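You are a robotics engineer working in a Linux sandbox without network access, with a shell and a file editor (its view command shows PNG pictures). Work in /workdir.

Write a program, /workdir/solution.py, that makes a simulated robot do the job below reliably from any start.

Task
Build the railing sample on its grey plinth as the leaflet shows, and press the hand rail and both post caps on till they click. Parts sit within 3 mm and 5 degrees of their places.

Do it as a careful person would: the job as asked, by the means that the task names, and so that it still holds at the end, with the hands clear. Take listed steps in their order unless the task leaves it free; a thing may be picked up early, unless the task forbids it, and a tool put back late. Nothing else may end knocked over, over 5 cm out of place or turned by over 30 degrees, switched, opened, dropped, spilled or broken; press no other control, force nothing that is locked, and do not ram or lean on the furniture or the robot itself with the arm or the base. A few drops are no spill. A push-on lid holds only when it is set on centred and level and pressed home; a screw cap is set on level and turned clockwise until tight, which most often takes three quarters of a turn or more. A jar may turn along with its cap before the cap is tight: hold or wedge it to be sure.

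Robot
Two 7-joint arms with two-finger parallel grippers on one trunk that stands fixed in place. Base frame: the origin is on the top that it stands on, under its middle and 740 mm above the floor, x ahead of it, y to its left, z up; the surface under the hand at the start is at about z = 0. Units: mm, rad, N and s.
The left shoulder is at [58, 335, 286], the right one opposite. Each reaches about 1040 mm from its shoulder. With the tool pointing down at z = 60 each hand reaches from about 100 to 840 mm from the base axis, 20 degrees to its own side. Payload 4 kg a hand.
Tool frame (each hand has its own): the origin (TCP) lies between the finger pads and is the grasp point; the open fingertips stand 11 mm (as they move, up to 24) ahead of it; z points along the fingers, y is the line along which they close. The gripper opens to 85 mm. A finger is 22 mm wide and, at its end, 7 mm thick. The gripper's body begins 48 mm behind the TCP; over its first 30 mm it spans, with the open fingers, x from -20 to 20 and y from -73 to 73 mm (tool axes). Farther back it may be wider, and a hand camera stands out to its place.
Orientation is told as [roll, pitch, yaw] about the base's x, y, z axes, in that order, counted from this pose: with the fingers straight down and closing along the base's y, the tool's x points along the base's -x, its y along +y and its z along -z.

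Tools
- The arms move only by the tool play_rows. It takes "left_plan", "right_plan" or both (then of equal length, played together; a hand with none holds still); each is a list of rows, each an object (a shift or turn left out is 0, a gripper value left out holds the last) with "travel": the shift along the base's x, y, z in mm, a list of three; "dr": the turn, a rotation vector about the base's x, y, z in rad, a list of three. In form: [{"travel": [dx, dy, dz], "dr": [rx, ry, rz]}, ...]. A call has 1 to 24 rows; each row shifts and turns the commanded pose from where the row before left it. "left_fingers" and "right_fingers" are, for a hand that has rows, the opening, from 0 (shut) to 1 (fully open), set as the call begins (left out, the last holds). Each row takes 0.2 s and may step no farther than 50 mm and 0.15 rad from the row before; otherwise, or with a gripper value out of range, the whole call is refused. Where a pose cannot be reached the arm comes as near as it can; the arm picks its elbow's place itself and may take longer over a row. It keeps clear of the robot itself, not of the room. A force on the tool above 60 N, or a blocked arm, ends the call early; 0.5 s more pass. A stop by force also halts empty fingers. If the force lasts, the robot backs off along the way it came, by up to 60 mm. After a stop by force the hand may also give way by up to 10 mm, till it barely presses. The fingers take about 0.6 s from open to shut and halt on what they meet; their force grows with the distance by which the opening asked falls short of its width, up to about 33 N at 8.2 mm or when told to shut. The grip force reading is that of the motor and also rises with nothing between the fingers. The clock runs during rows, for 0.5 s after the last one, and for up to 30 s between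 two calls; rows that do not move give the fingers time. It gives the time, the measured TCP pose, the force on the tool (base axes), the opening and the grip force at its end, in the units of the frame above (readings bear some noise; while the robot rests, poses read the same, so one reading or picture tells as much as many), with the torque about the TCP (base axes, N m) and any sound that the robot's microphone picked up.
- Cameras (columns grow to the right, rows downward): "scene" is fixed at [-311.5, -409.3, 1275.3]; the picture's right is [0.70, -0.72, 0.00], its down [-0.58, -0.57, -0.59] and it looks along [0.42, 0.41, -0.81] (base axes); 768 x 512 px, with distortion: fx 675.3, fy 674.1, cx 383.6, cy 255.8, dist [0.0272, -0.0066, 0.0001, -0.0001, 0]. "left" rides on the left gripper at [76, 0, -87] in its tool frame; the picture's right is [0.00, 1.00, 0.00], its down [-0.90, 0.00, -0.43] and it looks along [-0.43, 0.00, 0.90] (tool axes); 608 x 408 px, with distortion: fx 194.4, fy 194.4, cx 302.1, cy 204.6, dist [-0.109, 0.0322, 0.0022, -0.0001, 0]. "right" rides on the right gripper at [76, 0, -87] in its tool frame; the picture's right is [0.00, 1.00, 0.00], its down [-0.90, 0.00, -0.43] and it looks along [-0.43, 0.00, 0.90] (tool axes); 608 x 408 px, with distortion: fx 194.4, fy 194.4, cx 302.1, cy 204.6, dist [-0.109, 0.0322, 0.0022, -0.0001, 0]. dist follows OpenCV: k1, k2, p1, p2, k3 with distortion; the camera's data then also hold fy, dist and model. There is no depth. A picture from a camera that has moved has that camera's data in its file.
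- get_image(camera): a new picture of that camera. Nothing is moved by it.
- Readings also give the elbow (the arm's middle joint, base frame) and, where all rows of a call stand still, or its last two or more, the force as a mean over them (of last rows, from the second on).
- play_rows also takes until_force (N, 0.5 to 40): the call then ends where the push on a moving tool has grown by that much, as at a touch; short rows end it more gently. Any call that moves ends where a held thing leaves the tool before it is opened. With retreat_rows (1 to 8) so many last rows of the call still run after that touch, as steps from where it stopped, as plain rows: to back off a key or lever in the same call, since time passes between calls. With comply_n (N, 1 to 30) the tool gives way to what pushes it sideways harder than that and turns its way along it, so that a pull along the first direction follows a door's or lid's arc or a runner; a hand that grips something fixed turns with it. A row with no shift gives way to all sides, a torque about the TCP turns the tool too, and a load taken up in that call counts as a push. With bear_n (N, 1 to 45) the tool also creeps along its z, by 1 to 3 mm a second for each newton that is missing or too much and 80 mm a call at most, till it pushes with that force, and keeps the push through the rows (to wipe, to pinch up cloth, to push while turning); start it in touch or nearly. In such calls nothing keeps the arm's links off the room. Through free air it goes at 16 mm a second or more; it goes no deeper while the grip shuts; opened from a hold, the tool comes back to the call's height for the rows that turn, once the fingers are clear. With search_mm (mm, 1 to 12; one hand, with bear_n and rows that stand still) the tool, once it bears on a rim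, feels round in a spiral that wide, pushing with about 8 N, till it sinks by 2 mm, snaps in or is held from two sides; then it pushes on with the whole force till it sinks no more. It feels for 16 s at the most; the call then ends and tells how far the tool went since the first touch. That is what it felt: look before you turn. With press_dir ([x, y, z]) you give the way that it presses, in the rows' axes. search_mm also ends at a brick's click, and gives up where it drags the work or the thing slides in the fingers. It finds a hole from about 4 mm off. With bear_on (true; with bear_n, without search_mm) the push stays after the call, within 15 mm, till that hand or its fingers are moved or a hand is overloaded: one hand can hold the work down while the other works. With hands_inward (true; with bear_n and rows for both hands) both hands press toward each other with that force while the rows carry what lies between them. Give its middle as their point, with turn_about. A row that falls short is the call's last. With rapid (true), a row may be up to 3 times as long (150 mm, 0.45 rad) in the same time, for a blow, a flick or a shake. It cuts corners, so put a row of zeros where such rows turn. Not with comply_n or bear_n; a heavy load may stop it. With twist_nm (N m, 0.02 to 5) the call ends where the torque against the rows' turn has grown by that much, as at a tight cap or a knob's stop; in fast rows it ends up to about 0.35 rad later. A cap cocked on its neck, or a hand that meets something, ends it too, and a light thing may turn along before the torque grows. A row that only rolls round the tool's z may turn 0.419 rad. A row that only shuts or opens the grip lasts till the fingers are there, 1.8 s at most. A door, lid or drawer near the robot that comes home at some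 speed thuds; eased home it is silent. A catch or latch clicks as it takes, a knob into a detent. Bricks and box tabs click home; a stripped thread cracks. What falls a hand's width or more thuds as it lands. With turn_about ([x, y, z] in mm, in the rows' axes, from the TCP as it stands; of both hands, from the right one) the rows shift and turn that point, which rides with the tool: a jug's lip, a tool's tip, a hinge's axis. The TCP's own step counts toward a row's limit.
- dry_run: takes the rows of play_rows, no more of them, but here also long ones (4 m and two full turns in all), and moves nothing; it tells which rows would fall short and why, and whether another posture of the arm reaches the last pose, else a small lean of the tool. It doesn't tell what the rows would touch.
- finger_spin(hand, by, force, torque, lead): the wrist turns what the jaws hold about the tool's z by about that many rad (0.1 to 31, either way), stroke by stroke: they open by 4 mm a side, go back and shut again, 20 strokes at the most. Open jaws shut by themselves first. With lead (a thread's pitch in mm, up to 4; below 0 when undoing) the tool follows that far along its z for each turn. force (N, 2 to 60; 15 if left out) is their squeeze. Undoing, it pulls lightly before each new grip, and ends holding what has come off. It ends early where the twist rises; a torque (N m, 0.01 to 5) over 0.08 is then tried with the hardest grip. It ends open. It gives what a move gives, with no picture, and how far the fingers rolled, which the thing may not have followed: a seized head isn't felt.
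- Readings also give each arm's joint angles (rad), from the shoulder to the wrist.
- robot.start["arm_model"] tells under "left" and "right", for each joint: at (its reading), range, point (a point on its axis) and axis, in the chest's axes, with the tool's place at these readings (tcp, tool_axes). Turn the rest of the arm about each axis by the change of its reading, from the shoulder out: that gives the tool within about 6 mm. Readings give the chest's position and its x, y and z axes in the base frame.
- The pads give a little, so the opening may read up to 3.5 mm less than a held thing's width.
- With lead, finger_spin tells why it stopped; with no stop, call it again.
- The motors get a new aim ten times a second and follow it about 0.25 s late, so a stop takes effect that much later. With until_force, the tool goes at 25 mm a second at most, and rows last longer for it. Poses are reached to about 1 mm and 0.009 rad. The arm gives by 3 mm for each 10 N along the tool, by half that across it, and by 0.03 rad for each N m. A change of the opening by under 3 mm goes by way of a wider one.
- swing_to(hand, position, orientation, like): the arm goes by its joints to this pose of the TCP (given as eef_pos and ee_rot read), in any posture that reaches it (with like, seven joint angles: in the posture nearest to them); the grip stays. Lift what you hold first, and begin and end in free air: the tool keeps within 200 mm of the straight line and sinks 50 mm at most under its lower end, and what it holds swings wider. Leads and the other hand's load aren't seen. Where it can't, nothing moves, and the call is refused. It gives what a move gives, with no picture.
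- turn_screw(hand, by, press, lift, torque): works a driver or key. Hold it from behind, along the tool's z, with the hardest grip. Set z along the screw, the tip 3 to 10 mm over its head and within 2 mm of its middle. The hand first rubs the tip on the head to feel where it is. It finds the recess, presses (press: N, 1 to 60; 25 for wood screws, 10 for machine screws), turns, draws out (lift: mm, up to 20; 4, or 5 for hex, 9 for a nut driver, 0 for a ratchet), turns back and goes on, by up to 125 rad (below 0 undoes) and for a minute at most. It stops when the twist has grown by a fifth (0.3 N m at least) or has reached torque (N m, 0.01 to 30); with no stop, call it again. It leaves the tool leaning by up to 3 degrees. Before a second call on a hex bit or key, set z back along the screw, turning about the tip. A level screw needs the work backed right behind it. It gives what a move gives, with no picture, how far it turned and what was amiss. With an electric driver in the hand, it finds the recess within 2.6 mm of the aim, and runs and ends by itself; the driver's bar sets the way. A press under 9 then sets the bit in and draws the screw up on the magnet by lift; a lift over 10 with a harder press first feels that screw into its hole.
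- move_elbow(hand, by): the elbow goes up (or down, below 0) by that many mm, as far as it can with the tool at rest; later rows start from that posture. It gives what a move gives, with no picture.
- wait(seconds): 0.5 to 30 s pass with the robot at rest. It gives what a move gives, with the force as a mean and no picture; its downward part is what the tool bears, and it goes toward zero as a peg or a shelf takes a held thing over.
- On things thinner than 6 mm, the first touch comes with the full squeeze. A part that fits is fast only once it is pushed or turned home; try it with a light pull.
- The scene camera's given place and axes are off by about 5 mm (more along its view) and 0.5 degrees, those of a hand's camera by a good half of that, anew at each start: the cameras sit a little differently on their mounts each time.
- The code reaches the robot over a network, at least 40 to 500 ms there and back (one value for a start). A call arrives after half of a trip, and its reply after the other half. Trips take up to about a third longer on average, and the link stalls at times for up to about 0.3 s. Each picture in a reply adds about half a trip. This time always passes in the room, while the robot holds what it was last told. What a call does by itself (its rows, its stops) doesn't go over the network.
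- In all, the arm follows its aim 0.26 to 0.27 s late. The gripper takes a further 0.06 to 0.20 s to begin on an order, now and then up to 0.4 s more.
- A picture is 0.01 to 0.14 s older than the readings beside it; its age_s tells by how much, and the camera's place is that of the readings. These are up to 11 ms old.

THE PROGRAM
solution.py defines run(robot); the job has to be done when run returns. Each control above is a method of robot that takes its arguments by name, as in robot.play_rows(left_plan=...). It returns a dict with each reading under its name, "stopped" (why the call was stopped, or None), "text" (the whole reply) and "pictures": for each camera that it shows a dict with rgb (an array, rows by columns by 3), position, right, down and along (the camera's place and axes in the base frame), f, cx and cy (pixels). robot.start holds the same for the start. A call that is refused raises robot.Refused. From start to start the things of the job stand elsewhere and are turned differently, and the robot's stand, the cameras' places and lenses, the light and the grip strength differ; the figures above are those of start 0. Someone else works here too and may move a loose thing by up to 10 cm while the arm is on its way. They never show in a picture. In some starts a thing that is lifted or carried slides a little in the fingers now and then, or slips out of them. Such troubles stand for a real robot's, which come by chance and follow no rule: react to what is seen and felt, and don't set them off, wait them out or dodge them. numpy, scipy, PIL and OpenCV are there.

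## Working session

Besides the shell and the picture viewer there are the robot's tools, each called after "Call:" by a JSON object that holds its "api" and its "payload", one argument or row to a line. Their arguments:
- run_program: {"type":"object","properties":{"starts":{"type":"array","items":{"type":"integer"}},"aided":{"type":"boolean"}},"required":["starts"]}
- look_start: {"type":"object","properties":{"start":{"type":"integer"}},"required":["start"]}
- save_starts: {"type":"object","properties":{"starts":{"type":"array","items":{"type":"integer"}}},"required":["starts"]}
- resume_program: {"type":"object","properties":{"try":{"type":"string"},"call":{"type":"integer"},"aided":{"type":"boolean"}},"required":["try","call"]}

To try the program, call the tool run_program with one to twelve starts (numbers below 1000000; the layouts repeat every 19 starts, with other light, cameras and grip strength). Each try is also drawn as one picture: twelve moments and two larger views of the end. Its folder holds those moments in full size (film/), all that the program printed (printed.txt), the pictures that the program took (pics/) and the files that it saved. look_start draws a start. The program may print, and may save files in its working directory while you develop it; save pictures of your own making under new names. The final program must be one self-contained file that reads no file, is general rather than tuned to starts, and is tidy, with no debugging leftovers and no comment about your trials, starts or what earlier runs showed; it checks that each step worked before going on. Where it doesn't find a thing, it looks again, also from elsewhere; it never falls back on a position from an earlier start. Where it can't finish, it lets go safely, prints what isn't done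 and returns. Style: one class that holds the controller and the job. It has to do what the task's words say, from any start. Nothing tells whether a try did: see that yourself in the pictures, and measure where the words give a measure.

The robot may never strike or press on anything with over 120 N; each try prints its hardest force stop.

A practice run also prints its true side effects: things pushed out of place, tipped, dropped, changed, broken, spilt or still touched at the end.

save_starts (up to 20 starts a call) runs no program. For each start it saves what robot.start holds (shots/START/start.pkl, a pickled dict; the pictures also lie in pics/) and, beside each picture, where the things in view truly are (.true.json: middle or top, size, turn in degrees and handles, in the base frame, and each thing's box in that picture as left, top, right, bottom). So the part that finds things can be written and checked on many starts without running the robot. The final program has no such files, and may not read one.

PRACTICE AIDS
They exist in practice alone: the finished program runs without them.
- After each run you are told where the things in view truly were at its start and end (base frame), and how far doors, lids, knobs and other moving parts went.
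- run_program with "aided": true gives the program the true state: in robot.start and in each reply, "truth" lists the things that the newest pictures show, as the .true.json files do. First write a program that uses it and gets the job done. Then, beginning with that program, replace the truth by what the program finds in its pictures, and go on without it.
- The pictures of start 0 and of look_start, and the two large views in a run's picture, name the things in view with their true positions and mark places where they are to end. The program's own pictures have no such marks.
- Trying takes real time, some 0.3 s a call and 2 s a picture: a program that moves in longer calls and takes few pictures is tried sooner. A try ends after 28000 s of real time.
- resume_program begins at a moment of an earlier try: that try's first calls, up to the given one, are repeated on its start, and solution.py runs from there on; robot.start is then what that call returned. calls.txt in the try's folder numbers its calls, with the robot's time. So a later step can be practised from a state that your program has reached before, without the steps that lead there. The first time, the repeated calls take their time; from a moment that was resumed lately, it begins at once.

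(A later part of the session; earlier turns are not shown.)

```bash
cd /workdir; cat src/i_handle.py; cat x_dev.py; cat dv.py; cat ed.py
```

```text
    # ------------------------------------------------------------------------ picking up

    def pick_up(self, plan):
        """Look at the part from over it, grip it and lift it off."""
        hand, thing, grasp, width = plan.hand, plan.thing, plan.grasp, HOLDS[plan.thing.kind][0]
        thing.pose = plan.frame
        self.fingers(hand, plan.pick.opening)
        tips = heights_of(placed(finger_boxes(plan.pick.opening), thing.pose @ grasp))[0]
        clear = min(heights_of(boxes_of([thing]))[1] - tips, 45) + 8
        self.approach(hand, raised(thing.pose @ grasp, clear + (70 if "rail" in thing.kind else 6)))
        racked = thing.kind == "baluster" and thing.pose[2, 2] > 0.9
        found = self.fit(thing, self.snap(hand), (4, 4, 0.01, 1e-4, 1e-4, 1e-4) if racked else ON_TABLE,
                         self.others(thing))
        if found is None:
            self.lose(thing)
            self.mirages.append(thing.pose)
            raise Trouble(f"the {thing.kind} is not where it was")
        thing.pose, tool = found, found @ grasp
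        self.settle(hand, raised(tool, clear))
        if (self.slide(hand, tool, step=4, until_force=5) or self.force(hand) > 4
                or abs(self.fingers(hand, 0) - width) > 2.5):
            self.lose(thing)
            self.fingers(hand, plan.pick.opening)
            raise Trouble(f"the fingers did not get round the {thing.kind}")
        in_hand, axes = inverse(self.tool(hand)) @ thing.pose, inverse(grasp)[:3, :3]
        axes = turn((0, Rotation.from_matrix(in_hand[:3, :3] @ axes.T).as_rotvec()[1], 0)) @ axes
        self.held, self.in_hand, self.clicked = thing, pose(in_hand[:3, 3] * (1, 0, 1), axes), False
        seen = self.seen_in_hand(self.snap(hand))
        self.gripped = self.in_hand if seen is None else seen
        if self.slide(hand, raised(self.aim[hand], 14), step=4, until_force=15):
            raise Trouble(f"the {thing.kind} cannot be lifted")

    def seen_in_hand(self, view, drops=(), swivels=()):
        """The held part's pose in the tool's frame as the view shows it, or None."""
        tool, thing = self.tool(self.hand), self.held
        starts = [raised(thing.pose, -drop) for drop in drops]
        starts += [tool @ pose(axes=turn((0, angle, 0))) @ self.in_hand for angle in swivels]
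        found = self.fit(thing, view, (4, 0.5, 4, 0.01, 0.15, 0.01), self.others(thing), tool[:3, :3], starts=starts)
        return None if found is None else inverse(tool) @ found

    def check_hold(self, view):
        """Tell whether the part has slid in the fingers since it was last seen there, and allow for it."""
        tool, thing, before = self.tool(self.hand), self.held, self.gripped
        now = self.seen_in_hand(view, (-8, -4, 3, 6, 9, 12, 15, 18, 22), (-0.3, -0.2, -0.1, 0.1, 0.2, 0.3))
        if now is None:
            return False
        old, new = (evidence(changed(thing, pose=tool @ at), [view], self.others(thing)) for at in (before, now))
        if new.support < old.support + 0.1:
            return False
        self.in_hand, self.gripped = now @ inverse(before) @ self.in_hand, now
        thing.pose = tool @ self.in_hand
        return True

    # ------------------------------------------------------------------------ setting on

    def take_aim(self, seat):
        """Look at the held part and at what it is to be set on."""
        view, host = self.snap(self.hand), seat.host
        self.check_hold(view)
        if seat.final:
            self.follow_build(view)
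        if host.kind not in ("table", "plinth"):
            doubt = (1, 1, 0.1, 0.002, 0.002, 0.01) if seat.final else ON_TABLE
            found = self.fit(host, view, doubt, self.others(host), reaches=(3, 2, 2))
            host.pose = host.pose if found is None else found
        seat.pose = host.pose @ seat.offset

    def shift_part(self, goal, step, force):
        """Move the held part towards a pose; tell whether it met that much resistance."""
        return self.slide(self.hand, goal @ inverse(self.in_hand), step, until_force=force)

    def height_over(self, seat):
        return self.held.pose[2, 3] - seat.pose[2, 3]

    def lower(self, seat):
        """Bring the held part down till it bears, slowly wherever it has to enter."""
        stages = [(seat.entries[0] - 10, 2), (seat.entries[-1] + 5, 5)] * (len(seat.entries) > 1)
        for height, step in [stage for stage in stages if stage[0] < self.height_over(seat) - 2] + [(-6, 2)]:
            if self.shift_part(over_seat(seat, height), step, 5):
                break

    def probe(self, seat):
        """Try round about the place where the held part is blocked; tell whether it has found its way on."""
        blocked, aimed = self.height_over(seat), seat.pose
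        ring = [(1, 0), (-1, 0), (0, 1), (0, -1), (0.7, 0.7), (-0.7, -0.7), (0.7, -0.7), (-0.7, 0.7)]
        for radius, (x, y) in itertools.product((1.3, 2.6), ring):
            seat.pose = aimed @ pose((radius * x, radius * y, 0))
            self.shift_part(over_seat(seat, blocked + 2.5), 1.5, 4)
            self.shift_part(over_seat(seat, blocked - 6), 1.5, 5)
            if self.clicked or self.height_over(seat) < blocked - 2.5:
                return True
        seat.pose = aimed
        return False

    def press_home(self, seat):
        """Push the held part home: lightly, or harder and harder till it clicks; tell whether it is home."""
        snaps = seat.final and self.held.kind in SNAPPING
        for force in (12, 18, 25) if snaps else (10,):
            self.shift_part(over_seat(seat, -force / 2 - 6), 1.5, force)
            if self.clicked:
                break
        return self.clicked or not snaps

    def insert(self, seat):
        """Set the held part on from just over its seat, and push it home; tell whether it got there."""
        self.settle(self.hand, over_seat(seat, seat.entries[0] + 6) @ inverse(self.in_hand))
        for _ in range(4):
            self.lower(seat)
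            if self.clicked or self.height_over(seat) < (4.5 if self.held.kind in SNAPPING else 2.5):
                return self.press_home(seat)
            if not (self.check_hold(self.snap(self.hand)) or self.probe(seat)):
                break
        return self.clicked

    def set_on(self, plan):
        """Carry the held part to its seat, set it on, let go, and see that it stays there."""
        hand, thing, seat, way = plan.hand, self.held, plan.seat, plan.way
        if math.dist(thing.pose[:2, 3], seat.pose[:2, 3]) < 10:
            self.shift_part(over_seat(seat, *way[-1]), 5, 8)
        else:
            self.bring(over_seat(seat, *way[0]))
        for _ in range(3):
            if len(way) > 1 and self.height_over(seat) > way[1][0] + 20:
                self.shift_part(over_seat(seat, *way[1]), 6, 4)
            self.take_aim(seat)
            if not any(self.shift_part(over_seat(seat, *step), 4, 4) for step in way[1:]) and self.insert(seat):
                break
            for step in way[:0:-1] or way:
                self.shift_part(over_seat(seat, *step), 5, 8)
        else:
            self.shift_part(over_seat(seat, *way[0]), 6, 8)
            raise Trouble(f"the {thing.kind} does not go on")
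        self.held = None
        self.fingers(hand, plan.put.opening)
        self.withdraw(hand, 60)
        found = self.fit(thing, self.sight(thing, self.others(thing)), (2, 2, 2, 0.02, 0.02, 0.05), self.others(thing))
        if found is None:
            self.lose(thing)
            raise Trouble(f"the {thing.kind} did not stay where it was set")
        thing.pose, thing.built, self.clicked = seat.host.pose @ seat.offset, seat.final, False

    # ------------------------------------------------------------------------ the job

    def open_seats(self, kind):
        """The seats for this kind of part that are ready and still empty."""
        seats = [new_seat(kind, host, pose((x, 0, z), yaw=yaw), entries, True)
                 for part, host_kind, places, entries in STEPS if part == kind for x, z, yaw in places
                 for host in self.all_of(host_kind) if host.built or host_kind == "plinth"]
        return [seat for seat in seats
                if not any(thing.built and distance(thing.pose, seat.pose) < 12 for thing in self.all_of(kind))]

    def seat_of(self, thing):
        """The open seat in or on which a part lies, if any."""
        for seat in self.open_seats(thing.kind):
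            offset = apply(inverse(seat.pose), thing.pose[:3, 3])
            if math.hypot(*offset[:2]) < 4 and -3 < offset[2] < seat.entries[0] + 3 and thing.pose[2, 2] > 0.98:
                return seat
        return None

    def carry(self, plan):
        """Do one plan, and remember the tool's pose at which it went wrong, if it does."""
        leg = plan.pick
        try:
            self.park(other_hand(plan.hand), plan.room)
            self.pick_up(plan)
            leg = plan.put
            self.set_on(plan)
        except Trouble:
            self.failed.append(leg.tools[-1])
            raise

    def put_down(self):
        """Set the held part, if there is one, down on a free place."""
        if self.held is not None:
            plan = self.plan_put_down()
            if plan is None:
                raise Trouble(f"there is no room to put the {self.held.kind} down")
            self.set_on(plan)

    def recover(self):
        """Get the hand empty and clear, and find out how things stand."""
        self.put_down()
        self.withdraw(self.hand, 40)
        if self.doubtful:
            self.look_again()

    def add_part(self, kind):
        """Set one part of this kind on, or bring it to where it can be taken from."""
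        things, seats = [thing for thing in self.all_of(kind) if not thing.built], self.open_seats(kind)
        if not things:
            self.doubtful = self.doubtful or [seats[0].pose[:2, 3]]
            raise Trouble(f"no {kind} is to be found")
        for thing in things if kind in SNAPPING and self.clicked else ():
            if self.seat_of(thing):
                thing.pose, thing.built = self.seat_of(thing).pose, True
                return
        plan = self.plan(things, seats) or self.plan_stopover(things, seats)
        if plan is None:
            raise Trouble(f"no grasp suits the {kind}")
        self.carry(plan)

    def build(self):
        """Go through the leaflet's steps; after a mishap, recover and try again."""
        self.survey()
        for kind, *_ in STEPS:
            troubles, unsettled = 0, False
            while self.open_seats(kind):
                try:
                    if unsettled:
                        self.recover()
                    unsettled = False
                    self.add_part(kind)
                except (Trouble, self.robot.Refused) as trouble:
                    troubles, unsettled = troubles + 1, True
                    if troubles > 6 + KIT[kind][0]:
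                        raise
                    print(f"Trying again: {trouble}.")

    def stand_clear(self):
        """Let go of what is still held, on a support, and take both hands away from the work."""
        hand = self.hand
        with contextlib.suppress(Trouble, self.robot.Refused):
            self.put_down()
        if self.held is not None:
            width, self.held = HOLDS[self.held.kind][0], None
            self.slide(hand, raised(self.tool(hand), 20 - self.tool(hand)[2, 3]), step=5, until_force=4)
            self.fingers(hand, width + 10)
        with contextlib.suppress(Trouble, self.robot.Refused):
            self.withdraw(hand, 30)
            self.park(hand)

    def do_job(self):
        try:
            self.build()
        except (Trouble, self.robot.Refused) as trouble:
            print(f"Giving up: {trouble}.")
        finally:
            self.stand_clear()
        placed_kinds = [thing.kind for thing in self.things if thing.built]
        undone = [f"{KIT[kind][0] - placed_kinds.count(kind)} x {kind}" for kind, *_ in STEPS
                  if placed_kinds.count(kind) < KIT[kind][0]]
        print("Not set on: " + ", ".join(undone) + "." if undone else "The railing is built.")


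def run(robot):
    RailingBuilder(robot).do_job()
import pickle,time,traceback,os
np.set_printoptions(precision=1,suppress=True,linewidth=220)
RESUME='@RESUME@'
LOG=None
CHAOS=@CHAOS@
def log(*a):
    print(*a,file=LOG); LOG.flush()
def vec(v): return '('+' '.join(f'{x:.1f}' for x in v)+')'
def rel(a,b):
    d=inverse(a)@b; return vec(d[:3,3])+vec(np.degrees(Rotation.from_matrix(d[:3,:3]).as_rotvec()))
class Dev(RailingBuilder):
    n=0
    def call(self,control,**a):
        self.n+=1; robot=self.robot; outer=self
        class R:
            Refused=robot.Refused
            def __getattr__(s,name):
                def f(**a):
                    try: r=getattr(robot,name)(**a)
                    except robot.Refused as e: log(f'  #{outer.n} REFUSED',name,str(e)[:100],a.get('position')); raise
                    outer.note(name,a,r); return r
                return f
        self.robot=R()
        try: return super().call(control,**a)
        finally: self.robot=robot
    def note(self,control,a,r):
        h=a.get('hand') or a.get('camera') or ('left' if 'left_plan' in a else 'right')
        if control=='get_image': return
        extra={k.replace('until_force','uf').replace(h+'_',''):(round(v*85) if 'fingers' in k else v) for k,v in a.items() if 'plan' not in k and k not in('hand','position','orientation','like','press_dir')}
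        if h+'_plan' in a and 'fingers' not in extra: extra['d']=vec(np.sum([x.get('travel',[0,0,0]) for x in a[h+'_plan']],0))
        known=[k for k in r if k!='text']
        notes=[l[:170] for l in r['text'].split('\n') if (l.split(':')[0] not in known or 'click' in l or 'heard' in l or 'sound' in l) and not l.startswith('stopped')]
        st=(r['stopped'] or ''); st='TOUCH' if 'as much as was asked' in st else st.split('): ')[-1][:90]
        log(f"  #{self.n} {r['clock']:.0f}s {'sw' if control=='swing_to' else ''} {h[0]}",' '.join(f'{k}={v}' for k,v in extra.items()),'>',vec(r[h+'_eef_pos']),'F'+vec(r[h+'_contact_force']),'w',r[h+'_width'],st,*notes)
    def fit(self,thing,view,doubt,others,*a,**k):
        r=super().fit(thing,view,doubt,others,*a,**k); t=changed(thing,pose=thing.pose if r is None else r); e=evidence(t,[view],others)
        log(f'  #{self.n} fit',thing.kind,'FAILED' if r is None else rel(thing.pose,r),f'sup {e.support:.2f} gaps {e.gaps:.2f} seen {e.seen:.0f}')
        self.pics.append((self.n,thing.kind,view.camera,view.own_boxes,[(t.kind,t.pose)]+[(x.kind,x.pose) for x in self.things if x is not thing]))
        return r
    def save(self):
        d={k:v for k,v in vars(self).items() if k not in('robot','views','pics','state')}
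        d['state']={k:v for k,v in self.state.items() if k not in('pictures','truth')}
        pickle.dump(d,open(f'state_{self.n}.pkl','wb'))
    def stand_clear(self):
        log('END',sum(t.built for t in self.things)); self.save(); super().stand_clear()
    def add_part(self,kind):
        try: super().add_part(kind)
        except Trouble as e:
            if str(e).startswith('no '): log(f'TROUBLE #{self.n}',e); self.save()
            raise
    def recover(self):
        try: super().recover()
        except Trouble as e: log(f'TROUBLE #{self.n} in recovery',e); self.save(); raise
    def all_found(self):
        log('MISSING',self.missing()); return super().all_found()
    def survey(self):
        if RESUME: return
        super().survey(); log('SURVEY',[(t.kind,t.pose[:2,3].round(1).tolist(),round(math.degrees(yaw_of(t.pose)),1)) for t in self.things if t.kind!='baluster'],len(self.clutter),'cpu',time.process_time())
    def look_again(self):
        old=list(self.things); log(f'LOOK #{self.n}',np.array(self.doubtful).round().tolist()); self.save(); super().look_again()
        log('FOUND',[(t.kind,vec(apply(t.pose,t.shape.inner.mean(0))),vec(t.pose[:3,2])) for t in self.things if not any(t is o for o in old)])
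    def find(self,kinds,views,area,least=0.45,fallen=False):
        if fallen: pickle.dump(([changed(v,image=v.image.clip(0,255).astype(np.uint8),open=None) for v in views],area,self.things),open(f'look_{self.n}.pkl','wb'))
        return super().find(kinds,views,area,least,fallen)
    def withdraw(self,hand,rise):
        if self.held is not None: log('SWINGCARRY',self.held.kind)
        return super().withdraw(hand,rise)
    def probe(self,seat):
        a=seat.pose; h=self.height_over(seat); r=super().probe(seat); log(f'PROBE #{self.n} {self.held.kind} at {h:.1f}',r,rel(a,seat.pose)); return r
    def check_hold(self,view):
        a=self.in_hand; r=super().check_hold(view)
        if r: log(f'SLID #{self.n}',self.held.kind,rel(a,self.in_hand))
        return r
    drop=None; dropped=()
    def follow(self,hand,tools,**g):
        if self.held is not None and self.drop is not None and len(tools)>3 and not g:
            T=poses_between([self.aim[hand]]+tools,15); f=self.drop; self.drop=None
            super().follow(hand,T[1:max(2,int(len(T)*f))]); t=self.held; self.held=None
            self.fingers(hand,HOLDS[t.kind][0]+6); self.lose(t); log('DROP',t.kind,vec(t.pose[:3,3])); raise Trouble('test drop')
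        return super().follow(hand,tools,**g)
    def carry(self,plan):
        k=plan.thing.kind; key=(k,len(self.open_seats(k))); self.drop=None
        if CHAOS and key not in self.dropped:
            self.dropped+=(key,)
            if RNG.random()<CHAOS*{'baluster':0.6,'light':1.5,'cap':1.5}.get(k,1): self.drop=RNG.uniform(0.55,1.02)
        self.save(); z=plan.grasp[:3,2]
        log(f'PICK #{self.n}',plan.thing.kind,plan.hand,vec(plan.thing.pose[:3,3]),'pitch',round(math.copysign(math.acos(max(-1,min(1,-z[2]))),plan.grasp[2,0]),2),'open',plan.pick.opening,plan.put.opening,'to',vec(plan.seat.pose[:3,3]),f'cost {plan.cost:.1f} cpu',round(time.process_time()))
        try: super().carry(plan)
        except Trouble as e: log(f'TROUBLE #{self.n}',e,'at',vec(self.tool(self.hand)[:3,3])); raise
    def insert(self,seat):
        r=super().insert(seat); log(f'INSERT #{self.n}',self.held.kind,r,rel(seat.pose,self.held.pose),'clicked',self.clicked); return r
def run(robot):
    global LOG,RNG
    RNG=np.random.default_rng(int(robot.start['pictures']['scene']['rgb'].sum()) if not RESUME else 1)
    LOG=open('log.txt','w')
    if RESUME:
        b=Dev.__new__(Dev); vars(b).update(pickle.load(open(RESUME,'rb'))); b.robot=robot
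        for t in b.things: t.shape=SHAPES[t.kind]
    else: b=Dev(robot)
    b.pics=[]
    try: b.do_job()
    except Exception as e: log(traceback.format_exc()); print('ERR',e)
    pickle.dump(b.pics,open('fits.pkl','wb'))
    print('built',sum(t.built for t in b.things),'cpu',round(time.process_time()))
import core
from core import *
import pickle,sys,time,json,functools,geo
from mont import mont
np.set_printoptions(precision=2,suppress=True,linewidth=200)
class Fake:
    class Refused(Exception): pass
    def __init__(s,i): s.start=geo.st(i%19); s.n=0; s.t=0
def loadv(n,run='007'):
    V,fx,fy=pickle.load(open(f'runs/{run}_start{n}/views.pkl','rb'))
    for v in V:
        im=v.image.astype(np.float32); v.image=im*(100/np.median(im[is_table(im)],0)).astype(np.float32)
    return V,fx,fy
def draw(view,things,sc=1,crop=None):
    im=cv2.resize(view.image[:,:,::-1].clip(0,255).astype(np.uint8),None,fx=sc,fy=sc,interpolation=cv2.INTER_CUBIC)
    boxes=boxes_of(things)
    for t in things:
        e=visible_edges(view,t,boxes)
        for u in e.pixels: cv2.circle(im,tuple(((u+.5)*sc*16-8).astype(int)),12,(0,0,255),-1,cv2.LINE_AA,4)
    if crop: im=im[crop[1]*sc:crop[3]*sc,crop[0]*sc:crop[2]*sc]
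    return im
NAMES={'post skirt':'skirt','post sleeve':'sleeve','foot block':'block','amber post light':'light','thick bottom rail':'bottom rail','silver top rail':'top rail'}
def truth_err(i,things):
    out=[]
    for t in json.load(open(f'/workdir/shots/{i%19}/pics/000_scene.true.json'))['things']:
        k=NAMES.get(t['name'])
        if not k: continue
        c=[(np.linalg.norm(apply(x.pose,[7 if k=='sleeve' else 0,0,0])[:2]-t['centre'][:2]),math.degrees(wrap(yaw_of(x.pose)-math.radians(t['yaw']),2*math.pi/x.shape.turns))) for x in things if x.kind==k]
        d,a=min(c) if c else (999,0)
        out.append((k,round(d,1),round(a)))
    return out
import glob,os
def picview(path,camera=None,own=None):
    j=json.load(open(path[:-4]+'.json')); rgb=cv2.imread(path)[:,:,::-1].copy()
    im=rgb*(100/table_colour(rgb)); t=im[::2,::2][is_table(im[::2,::2])]
    if len(t)>1500: im*=100/np.median(t,0)
    return SimpleNamespace(hand=path.split('_')[-1][:-4],camera=camera_pose(j) if camera is None else camera,image=im.astype(np.float32),own_boxes=np.zeros((0,15)) if own is None else own,dist=np.array(j['dist']),focal=np.array([j['f'],j['fy']]),centre=np.array([j['cx'],j['cy']]))
def fitviews(run):
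    F=pickle.load(open(f'runs/{run}/fits.pkl','rb')); P=[(p,np.array(json.load(open(p[:-4]+'.json'))['position'])) for p in sorted(glob.glob(f'runs/{run}/pics/*.png')) if 'scene' not in p]
    out=[]
    for n,kind,cam,own,T in F:
        c=[(np.linalg.norm(x-cam[:3,3]),abs(int(os.path.basename(p)[:3])-n),p) for p,x in P]
        p=min(c)[2]
        out.append((n,kind,picview(p,cam,own),[new_thing(k,a) for k,a in T]))
    return out
def loadb(path):
    b=RailingBuilder.__new__(RailingBuilder); vars(b).update(pickle.load(open(path,'rb')))
    for t in b.things: t.shape=SHAPES[t.kind]
    return b
def callviews(run,b,n0,n1,width=44):
    out=[]
    for p in sorted(glob.glob(f'runs/{run}/pics/*.png')):
        if 'scene' in p: continue
        out.append(p)
    return out
def sub(f,a,b):
    f='/workdir/'+f; s=open(f).read(); assert s.count(a)==1,(f,a,s.count(a)); open(f,'w').write(s.replace(a,b))
def between(f,a,z,b):
    f='/workdir/'+f; s=open(f).read(); i=s.index(a); j=s.index(z,i) if z else len(s); open(f,'w').write(s[:i]+b+s[j:])
```

```bash
cd /workdir; cat src/c_vision.py src/d_find.py
```

```text
# ---------------------------------------------------------------------------- fitting models to pictures

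def project(view, points):
    """Pixels of base-frame points, the points in the camera's frame, and which are in the picture."""
    local = (points - view.camera[:3, 3]) @ view.camera[:3, :3]
    flat = local[..., :2] / np.maximum(local[..., 2:], 1.0)
    x, y = flat[..., 0], flat[..., 1]
    r2 = np.minimum(x * x + y * y, 9.0)
    k1, k2, p1, p2, k3 = view.dist
    gain = 1 + r2 * (k1 + r2 * (k2 + r2 * k3))
    bent = np.stack([x * gain + 2 * p1 * x * y + p2 * (r2 + 2 * x * x),
                     y * gain + 2 * p2 * x * y + p1 * (r2 + 2 * y * y)], -1)
    pixels = bent * view.focal + view.centre
    size = np.array(view.image.shape[1::-1])
    inside = (local[..., 2] > 20) & (pixels > 4).all(-1) & (pixels < size - 5).all(-1)
    return pixels, local, inside


def look_up(image, pixels):
    """Interpolated picture values at an array of pixels."""
    shape = pixels.shape[:-1]
    count = int(np.prod(shape))
    grid = np.zeros((count // 1024 + 1, 1024, 2), np.float32)
    grid.reshape(-1, 2)[:count] = pixels.reshape(-1, 2)
    values = cv2.remap(image, grid, None, cv2.INTER_LINEAR, borderMode=cv2.BORDER_REPLICATE)
    return values.reshape((-1,) + image.shape[2:])[:count].reshape(shape + image.shape[2:])


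def hidden(eye, points, boxes):
    """Which points lie behind one of the boxes as seen from the eye."""
    rays = points - eye
    lengths = np.linalg.norm(rays, axis=1)
    rays = rays / lengths[:, None]
    middle = unit(rays.mean(0))
    to_box = boxes[:, :3] - eye
    distance = np.linalg.norm(to_box, axis=1)
    radius = np.linalg.norm(boxes[:, 3:6], axis=1)
    spread = math.acos(min(1.0, (rays @ middle).min())) + np.arcsin(np.minimum(radius / distance, 1))
    near = (np.arccos(np.clip(unit(to_box) @ middle, -1, 1)) < spread) | (distance < radius)
    boxes = boxes[near & (distance - radius < lengths.max())]
    axes = boxes[:, 6:].reshape(-1, 3, 3)
    origin = np.einsum("bi,bij->bj", eye - boxes[:, :3], axes)[:, None]
    rate = 1 / (rays @ axes + 1e-9)
    half = np.maximum(boxes[:, None, 3:6] - 0.15, 0.01) * np.abs(rate)
    enter = (-origin * rate - half).max(-1)
    leave = (-origin * rate + half).min(-1)
    return ((enter < leave) & (leave > 0) & (enter < lengths - 0.8)).any(0)


def visible_edges(view, thing, boxes):
    """The model's edge points that the view should show, with their normals in the picture."""
    shape, axes, eye = thing.shape, thing.pose[:3, :3], view.camera[:3, 3]
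    to_eye = unit(apply(inverse(thing.pose), eye) - shape.points)
    facing = np.einsum("nfk,nk->nf", shape.normals, to_eye)
    outline = facing[:, 0] * facing[:, 1] < 0
    keep = np.flatnonzero(outline | (~shape.smooth & (facing.min(1) > 0)))
    points = apply(thing.pose, shape.points[keep])
    pixels, local, seen = project(view, points)
    if seen.any():
        seen[seen] = ~hidden(eye, points[seen], np.vstack([boxes, view.own_boxes]))
    keep, points, pixels, local = keep[seen], points[seen], pixels[seen], local[seen]
    slopes = np.stack([project(view, points + 0.1 * step)[0] - pixels for step in np.eye(3)], -1) * 10
    along = np.einsum("nij,nj->ni", slopes, shape.tangents[keep] @ axes.T)
    normals = unit(along[:, ::-1] * [1, -1])
    length = np.linalg.norm(along, axis=1) * shape.lengths[keep]
    return SimpleNamespace(index=keep, points=points, pixels=pixels, normals=normals, outline=outline[keep],
                           gradient=np.einsum("ni,nij->nj", normals, slopes),
                           weight=np.minimum(length / 4, 1.0), range=local[:, 2])


def match_edges(view, edges, reach):
    """For each edge point the offset along its normal to the picture's edge, and that edge's strength."""
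    steps = np.arange(-reach - 1.5, reach + 1.6, 0.5)
    line = edges.pixels[:, None] + edges.normals[:, None] * steps[:, None]
    side = edges.normals[:, None, ::-1] * [1.3, -1.3]
    profile = sum(look_up(view.image, line + k * side) for k in (-1, 0, 1)) / 3
    redness = 450 * (profile[..., :1] - profile[..., 1:2]) / (profile.sum(-1, keepdims=True) + 60)  # blind to shadows
    profile = np.concatenate([profile, redness], -1)
    change = np.linalg.norm(profile[:, 3:] - profile[:, :-3], axis=-1) / 1.5
    places = (steps[3:] + steps[:-3]) / 2
    inner = change[:, 1:-1]
    peak = (inner >= change[:, :-2]) & (inner > change[:, 2:])
    merit = peak * np.sqrt(inner) * np.exp(-0.5 * (places[1:-1] / (0.7 * reach)) ** 2)
    best, rows = merit.argmax(1) + 1, np.arange(len(change))
    before, top, after = (change[rows, best + k] for k in (-1, 0, 1))
    fine = 0.25 * (before - after) / np.minimum(before - 2 * top + after, -1e-6)
    return places[best] + np.clip(fine, -0.5, 0.5), top * peak[rows, best - 1]


def edge_weights(edges, offset, strength, reach):
    """Trust in each match: low for faint edges, far ones, and ones that crowd another model edge."""
    across, along = (np.abs(way @ edges.pixels.T - (way * edges.pixels).sum(1, keepdims=True))
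                     for way in (edges.normals, edges.normals[:, ::-1] * [1, -1]))
    rival = (across > 0.7) & (across < 3) & (along < 3) & (np.abs(edges.normals @ edges.normals.T) > 0.9)
    return (edges.weight * np.clip((strength - 1.5) / 8, 0, 1) * np.where(rival.any(1), 0.3, 1.0)
            / (1 + (offset / (0.3 * reach)) ** 2) ** 2)


def refine(things, views, others=(), reaches=(6, 4, 2.5, 2), mounts=None, jitter=(0.3, 0.001)):
    """Fit the things' poses to the views.

    thing.doubt holds the prior's deviations: three of shift and three of turn, along thing.doubt_axes.
    Each view may be off by the jitter.  With mounts, the cameras' seats on the hands are fitted too.
    """
    size = 6 * (len(things) + len(views) + len(HANDS))
    prior = np.zeros((size, size))
    for i, thing in enumerate(things):
        axes = np.kron(np.eye(2), thing.doubt_axes)
        prior[6 * i:6 * i + 6, 6 * i:6 * i + 6] = axes @ np.diag(np.power(thing.doubt, -2.0)) @ axes.T
    seat = (4.0, 0.01) if mounts else (1e-3, 1e-5)
    rest = np.r_[np.tile(np.repeat(jitter, 3), len(views)), np.tile(np.repeat(seat, 3), len(HANDS))]
    prior[6 * len(things):, 6 * len(things):] = np.diag(rest ** -2.0)
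    total = np.zeros(size)
    first = [view.camera for view in views]
    for reach in reaches:
        boxes = boxes_of([*things, *others])
        normal, pull = prior.copy(), -prior @ total
        for j, view in enumerate(views):
            for i, thing in enumerate(things):
                edges = visible_edges(view, thing, boxes)
                if len(edges.points) < 4:
                    continue
                span = max(2.0, reach * min(1.0, 200 / edges.range.mean()))
                offset, strength = match_edges(view, edges, span)
                weight = edge_weights(edges, offset, strength, span) * 2
                grad, axes = edges.gradient, view.camera[:3, :3]
                by_camera = -np.c_[grad @ axes, np.cross(edges.points - view.camera[:3, 3], grad) @ axes]
                rows = np.c_[grad, np.cross(edges.points - thing.pose[:3, 3], grad), by_camera, by_camera]
                slots = [i, len(things) + j, len(things) + len(views) + (view.hand == "right")]
                at = (6 * np.array(slots)[:, None] + np.arange(6)).ravel()
                normal[np.ix_(at, at)] += rows.T @ (rows * weight[:, None])
                pull[at] += rows.T @ (weight * offset)
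        step = np.linalg.solve(normal, pull)
        total += step
        for thing, move in zip(things, step.reshape(-1, 6)):
            thing.pose = nudged(thing.pose, move[:3], move[3:])
        shifts = [pose(move[:3], turn(move[3:])) for move in total.reshape(-1, 6)[len(things):]]
        seats = dict(zip(HANDS, shifts[len(views):]))
        for view, camera, shift in zip(views, first, shifts):
            view.camera = camera @ seats.get(view.hand, np.eye(4)) @ shift
    for view, camera in zip(views, first):
        view.camera = camera @ seats.get(view.hand, np.eye(4))
    for hand in mounts or ():
        mounts[hand] = mounts[hand] @ seats[hand]
    return total.reshape(-1, 6)



# ---------------------------------------------------------------------------- finding things on the table

def camera_pose(picture):
    left, _, right = np.linalg.svd(np.c_[picture["right"], picture["down"], picture["along"]])
    return pose(picture["position"], left @ right)


def table_colour(rgb):
    """The table is the greenest thing in any picture of the work."""
    colours = cv2.blur(rgb, (5, 5))[::3, ::3].reshape(-1, 3).astype(float)
    greenness = colours[:, 1] / (colours[:, 0] + 0.3 * colours[:, 2] + 20)
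    return np.median(colours[greenness > np.percentile(greenness, 85)], axis=0)


def is_table(colours):
    red, green, blue = np.moveaxis(colours, -1, 0) + 1
    return (green > 38) & (green < 170) & (red / green < 1.2 - green / 1000) & (np.abs(blue / green - 0.96) < 0.17)


def table_limits(views):
    """How far the table goes ahead and to the left, where the walls stand."""
    grid = np.mgrid[0:1500:5, -600:1500:5, 0:1].reshape(3, -1).T.astype(float)
    green = []
    for view in views:
        pixels, local, inside = project(view, grid)
        patches = ndimage.label(ndimage.binary_opening(is_table(cv2.blur(view.image, (3, 3))), np.ones((5, 5))))[0]
        mask = ((np.bincount(patches.ravel()) > 600)[patches] & (patches > 0)).astype(np.float32)
        sharp = np.linalg.norm(local, axis=1) < 4 * view.focal[0]
        green.append(grid[inside & sharp & (look_up(mask, pixels) > 0.5)])
    return np.percentile(np.vstack(green)[:, :2], 99.8, axis=0)


def unblocked(view, solid, flat=()):
    """The pixels that show neither the robot, nor one of the solid things, nor an edge of one of the flat ones."""
    height, width = view.image.shape[:2]
    pixels = np.mgrid[2.5:height:6, 2.5:width:6][::-1].transpose(1, 2, 0)
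    matrix = np.array([[view.focal[0], 0, view.centre[0]], [0, view.focal[1], view.centre[1]], [0, 0, 1]])
    rays = cv2.undistortPoints(pixels.reshape(-1, 1, 2), matrix, view.dist)[:, 0]
    far = apply(view.camera, np.c_[rays, np.ones(len(rays))] * 3000)
    boxes = np.vstack([view.own_boxes, grown(boxes_of(solid), 4)])
    blocked = np.concatenate([hidden(view.camera[:3, 3], part, boxes) for part in np.array_split(far, 8)])
    mask = cv2.resize(1 - blocked.reshape(pixels.shape[:2]).astype(np.float32), (width, height)) > 0.9
    mask, boxes = cv2.erode(mask.astype(np.float32), np.ones((5, 5))), boxes_of(flat)
    for thing in flat:
        for pixel in visible_edges(view, thing, boxes).pixels:
            cv2.circle(mask, np.round(pixel).astype(int).tolist(), 3, 0, -1)
    return mask


def search_area(low, high):
    """A grid over the table: its first corner, and its numbers of rows and columns."""
    return (*low, *(4 * np.ceil((np.subtract(high, low)) / (4 * CELL)).astype(int)))


def uncovered(area, boxes):
    """The grid's cells that lie under none of the boxes."""
    mask = np.ones(area[2:], np.uint8)
    for corners in corners_of(boxes)[..., :2]:
        cv2.fillConvexPoly(mask, cv2.convexHull(np.round((corners - area[:2]) / CELL).astype(np.int32)[:, ::-1]), 0)
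    return mask > 0


def plan_view(view, area, z):
    """The picture as it lies on the level plane at height z, and how sharply it shows each cell."""
    x0, y0, rows, columns = area
    coarse = (np.mgrid[0:rows // 4, 0:columns // 4].transpose(1, 2, 0) * 4 + 1.5) * CELL + (x0, y0)
    points = np.dstack([coarse, np.full(coarse.shape[:2], z)])
    pixels, local, inside = project(view, points)
    distance = np.linalg.norm(local, axis=-1)
    sharpness = (view.focal[0] / distance) ** 2 * np.maximum(view.camera[2, 3] - z, 0) / distance
    weight = inside * np.minimum(sharpness, 1) ** 2
    grid = cv2.resize(pixels.astype(np.float32), (columns, rows))
    weight = cv2.resize(cv2.erode(weight.astype(np.float32), np.ones((2, 2))), (columns, rows))
    image, shown = (cv2.remap(picture, grid, None, cv2.INTER_LINEAR) for picture in (view.image, view.open))
    return image, weight * shown


def plan_maps(views, area, z):
    """What the views agree on at height z: edges (cosine and sine of twice their bearing), bare table, black."""
    total, weights = np.zeros((4, *area[2:]), np.float32), 1e-4
    for view in views:
        image, weight = plan_view(view, area, z)
        gx, gy = (cv2.Sobel(image, cv2.CV_32F, dx, 1 - dx, scale=1 / (8 * CELL)) for dx in (0, 1))
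        xx, yy, xy = (cv2.transform(product, np.ones((1, 3))) for product in (gx * gx, gy * gy, gx * gy))
        scale = 1 / (cv2.dilate(xx + yy, np.ones((3, 3))) + 15)
        total += np.array([(xx - yy) * scale, 2 * xy * scale, is_table(image), image[..., 1] < 50]) * weight
        weights = weights + weight
    return np.array([cv2.GaussianBlur(part / weights, (0, 0), 0.7) for part in total])


def evenly(points, count):
    return points[np.unique(np.linspace(0, len(points) - 1, count).astype(int))]


def template(shape, rest):
    """Points on the edges that show from above with their bearings, points in the body, and points round it."""
    points, tangents, boxes = apply(rest, shape.points), shape.tangents @ rest[:3, :3].T, placed(shape.boxes, rest)
    facing = (shape.normals @ rest[:3, :3].T)[..., 2]
    keep = np.where(shape.smooth, facing[:, 0] * facing[:, 1] < 0, facing.max(1) > 0.3) & (np.abs(tangents[:, 2]) < 0.9)
    keep &= ~hidden(UP * 5000, points, boxes)
    edges = np.c_[points, np.arctan2(tangents[:, 1], tangents[:, 0]) + math.pi / 2][keep]
    low = points[points[:, 2] < points[:, 2].min() + 25, :2]
    half, middle = np.ptp(low, axis=0) / 2 + 7, (low.max(0) + low.min(0)) / 2
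    steps = np.linspace(-0.8, 0.8, 5)
    ring = np.array([point for s in steps for e in (-1, 1) for point in ((s, e), (e, s))]) * half + middle
    return evenly(edges, 60), evenly(apply(rest, shape.inner), 21), np.c_[ring, np.zeros(len(ring))]


def likely_places(kind, rest, maps_at, area, free, yaws, count):
    """The places on the table, with a yaw in the given range, that match the plan maps best, as (score, place)."""
    edges, body, ring = template(SHAPES[kind], rest)
    points = np.vstack([edges[:, :3], body, ring])
    levels = np.where(points[:, 2] < 45, np.round(points[:, 2] / 4.5) * 4.5, np.round(points[:, 2] / 9) * 9)
    radius = np.linalg.norm(points[:, :2], axis=1).max()
    pad = int(radius / CELL) + 2
    maps = {z: np.pad(maps_at(z), ((0, 0), (pad, pad), (pad, pad))) for z in set(levels)}
    x0, y0, rows, columns = area
    factors = np.zeros((len(points), 4))
    factors[len(edges):-len(ring), 2:] = np.array([-1, kind == "baluster"]) / len(body)
    factors[-len(ring):, 2] = 0.4 / len(ring)
    best, best_yaw = np.zeros((2, rows, columns), np.float32)
    for yaw in np.linspace(*yaws, int((yaws[1] - yaws[0]) * radius / 5) + 2, endpoint=False):
        bearings = 2 * (edges[:, 3] + yaw)
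        factors[:len(edges), :2] = np.c_[np.cos(bearings), np.sin(bearings)] / len(edges)
        cells = np.round((points @ turn(UP * yaw).T)[:, :2] / CELL).astype(int) + pad
        score = np.zeros((rows, columns), np.float32)
        for n, channel in zip(*np.nonzero(factors)):
            i, j = cells[n]
            cv2.scaleAdd(maps[levels[n]][channel, i:i + rows, j:j + columns], factors[n, channel], score, score)
        best_yaw[score > best] = yaw
        np.maximum(best, score, best)
    best *= free
    peaks = np.argwhere((best == ndimage.maximum_filter(best, 9)) & (best > 0.1))
    peaks = sorted(peaks, key=lambda cell: -best[tuple(cell)])[:count]
    return [(best[i, j], pose((x0 + i * CELL, y0 + j * CELL, 0), yaw=best_yaw[i, j])) for i, j in peaks]


def evidence(thing, views, others):
    """How well the pictures bear a pose out.

    Gives the share of the edges that are there, the share of the body through which the table shows,
    the body's colour, and how much of the part could be seen.
    """
    boxes = boxes_of([thing, *others])
    inner = apply(thing.pose, thing.shape.inner)
    found, seen, colours, trust = 0.0, 1e-6, [np.zeros((1, 3))], [np.full(1, 1e-9)]
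    for view in views:
        edges = visible_edges(view, thing, boxes)
        if len(edges.points) < 4:
            continue
        offset, strength = match_edges(view, edges, 3)
        weight = edges.weight * np.where(edges.outline, 1, 0.5) * (view.focal[0] / edges.range).clip(0, 1)
        found += weight @ (np.exp(-(offset / 1.3) ** 2) * np.clip(strength / 6 - 0.3, 0, 1))
        seen += weight.sum()
        pixels, local, shown = project(view, inner)
        if shown.any():
            around = np.vstack([boxes[len(thing.shape.boxes):], view.own_boxes])
            shown[shown] = ~hidden(view.camera[:3, 3], inner[shown], around)
            colours.append(look_up(view.image, pixels[shown]))
            trust.append((view.focal[0] / local[shown, 2]).clip(0, 1) ** 2)
    colours, trust = np.vstack(colours), np.concatenate(trust)
    colour = np.average(colours, axis=0, weights=trust) + 1
    red, green, blue = np.log(colour / KIT[thing.kind][1])
    off_colour = math.hypot(green / 0.35, (red - green) / 0.07, (blue - green) / 0.09)
    gaps = np.average(is_table(colours), weights=trust)
    return SimpleNamespace(merit=found / seen - 0.5 * gaps - 0.15 * max(off_colour - 1.5, 0), seen=seen,
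                           support=found / seen, gaps=gaps, colour=colour)


def clutter_boxes(views, area, free):
    """Boxes over all that stands on the free cells, as high as no view shows bare table through it."""
    top, standing = np.zeros(area[2:]), free
    for z, above in ((3, 30), (30, 60), (60, 110), (110, 180), (180, 290)):
        plans = [plan_view(view, area, z) for view in views]
        if z == 3:
            standing = standing & np.any([weight > 0.002 for _, weight in plans], axis=0)
        bare = np.any([ndimage.binary_erosion(is_table(image)) & (weight > 0) for image, weight in plans], axis=0)
        standing = ndimage.binary_opening(standing & ~bare, np.ones((5, 5)))
        top[standing] = above
    boxes = []
    for i, j in itertools.product(range(0, area[2], 24), range(0, area[3], 24)):
        cells = np.argwhere(top[i:i + 24, j:j + 24]) + (i, j)
        if len(cells):
            half, middle = (np.ptp(cells, axis=0) + 1) * CELL / 2, (cells.max(0) + cells.min(0)) * CELL / 2 + area[:2]
            boxes.append(slab(0, top[i:i + 24, j:j + 24].max(), *half, at=middle))
    return np.reshape(boxes, (-1, 15))
```

```bash
cd /workdir; for n in 4 13 15; do echo == $n; grep -nE 'TROUBLE|PROBE|SLID|LOOK|FOUND|DROP|REFUSED|END' runs/018_start$n/log.txt | cut -c1-170 | awk '!s[substr($0,index($0,":")+14,40)]++' | head -20; done
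```

```text
== 4
66:SLID #69 skirt (0.2 -0.5 0.1)(0.1 0.1 -0.1)
98:SLID #97 block (0.2 0.0 -0.8)(1.7 0.0 -0.1)
129:SLID #123 block (0.9 0.3 0.5)(0.2 0.0 -0.0)
155:DROP sleeve (422.4 17.4 147.2)
156:TROUBLE #145 test drop at (421.6 17.7 324.8)
158:LOOK #146 [[422.0, 17.0]]
164:FOUND [('sleeve', '(554.2 34.7 21.9)', '(1.0 -0.0 0.0)')]
189:PROBE #176 sleeve at 13.2 True (1.3 0.0 0.0)(0.0 0.0 0.0)
213:SLID #196 sleeve (0.2 0.5 1.6)(0.5 -0.1 0.1)
221:TROUBLE #205 the plinth is not where it was at (371.7 21.6 313.3)
262:PROBE #244 sleeve at 2.6 False (0.0 0.0 0.0)(0.0 0.0 0.0)
275:LOOK #254 [[388.0, 171.0]]
282:FOUND []
298:SLID #277 sleeve (0.3 0.6 -0.1)(0.0 -0.0 0.0)
313:PROBE #290 sleeve at 13.5 True (-0.0 -1.3 -0.0)(0.0 0.0 0.0)
458:SLID #413 baluster (2.3 -0.2 -3.3)(-0.2 0.4 0.0)
539:SLID #481 top rail (4.7 0.0 0.2)(0.0 -1.0 0.0)
546:SLID #486 top rail (-1.2 0.1 -0.6)(0.0 8.8 0.1)
549:SLID #488 top rail (3.6 -0.2 -2.9)(0.1 1.0 0.3)
584:PROBE #522 top rail at 29.0 False (0.0 0.0 0.0)(0.0 0.0 0.0)
== 13
33:SLID #39 skirt (-0.0 -0.9 -1.5)(-3.9 -0.1 0.1)
223:SLID #206 baluster (-0.7 0.2 0.2)(-0.0 0.0 -0.0)
329:SLID #295 baluster (-0.9 0.1 -7.4)(0.1 0.2 0.0)
381:SLID #338 baluster (0.1 0.1 -10.6)(0.1 0.3 0.0)
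407:SLID #359 top rail (3.3 -0.4 -0.8)(0.2 0.3 -0.1)
413:SLID #363 top rail (-2.3 0.0 0.4)(0.0 10.6 -0.1)
418:PROBE #367 top rail at 31.2 True (1.3 -0.0 -0.0)(0.0 -0.0 -0.0)
421:SLID #369 top rail (-1.7 -0.3 -2.6)(0.1 11.3 0.1)
426:PROBE #373 top rail at 22.2 True (1.3 -0.0 -0.0)(0.0 -0.0 -0.0)
439:SLID #384 top rail (-4.6 -0.7 -2.6)(0.3 12.4 -0.3)
442:SLID #386 top rail (1.0 -0.7 -1.0)(0.3 1.3 -0.1)
445:SLID #388 top rail (1.6 -0.3 2.3)(0.2 0.9 0.1)
480:PROBE #422 top rail at 20.2 False (0.0 0.0 0.0)(0.0 -0.0 0.0)
484:SLID #424 top rail (-3.8 -0.5 -4.6)(0.2 12.2 -0.3)
488:TROUBLE #427 the plinth is not where it was at (331.3 501.6 271.2)
489:TROUBLE #427 in recovery there is no room to put the top rail down
496:END 14
== 15
32:DROP skirt (346.7 -50.8 144.3)
33:TROUBLE #38 test drop at (368.8 -50.8 171.6)
35:LOOK #39 [[347.0, -51.0]]
41:FOUND [('skirt', '(290.6 -100.0 9.0)', '(-0.0 0.0 1.0)')]
57:SLID #61 skirt (0.0 0.5 -0.0)(0.1 0.2 -0.2)
90:SLID #89 skirt (2.9 0.4 -1.2)(0.1 -1.9 0.0)
97:SLID #94 skirt (0.5 -0.0 0.4)(0.0 -1.8 -0.2)
106:TROUBLE #100 the left arm finds no free way at (386.8 296.3 116.9)
146:DROP block (385.7 223.7 249.8)
147:TROUBLE #135 test drop at (395.9 223.7 285.1)
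149:LOOK #136 [[386.0, 224.0]]
155:FOUND [('block', '(386.6 224.3 40.0)', '(-0.0 -0.0 1.0)')]
172:SLID #159 block (-0.1 0.5 -0.3)(-0.7 0.1 -0.1)
237:PROBE #219 sleeve at 13.8 True (-1.8 -1.8 -0.0)(0.0 0.0 0.0)
304:PROBE #278 bottom rail at 6.9 True (1.3 -0.0 -0.0)(0.0 0.0 -0.0)
331:DROP baluster (453.9 86.8 80.2)
332:TROUBLE #302 test drop at (453.3 87.1 196.1)
334:LOOK #303 [[454.0, 87.0]]
340:FOUND [('baluster', '(453.2 85.9 62.3)', '(0.0 0.0 1.0)')]
356:SLID #325 baluster (-0.3 0.9 -3.3)(-0.7 -0.1 -0.0)
```

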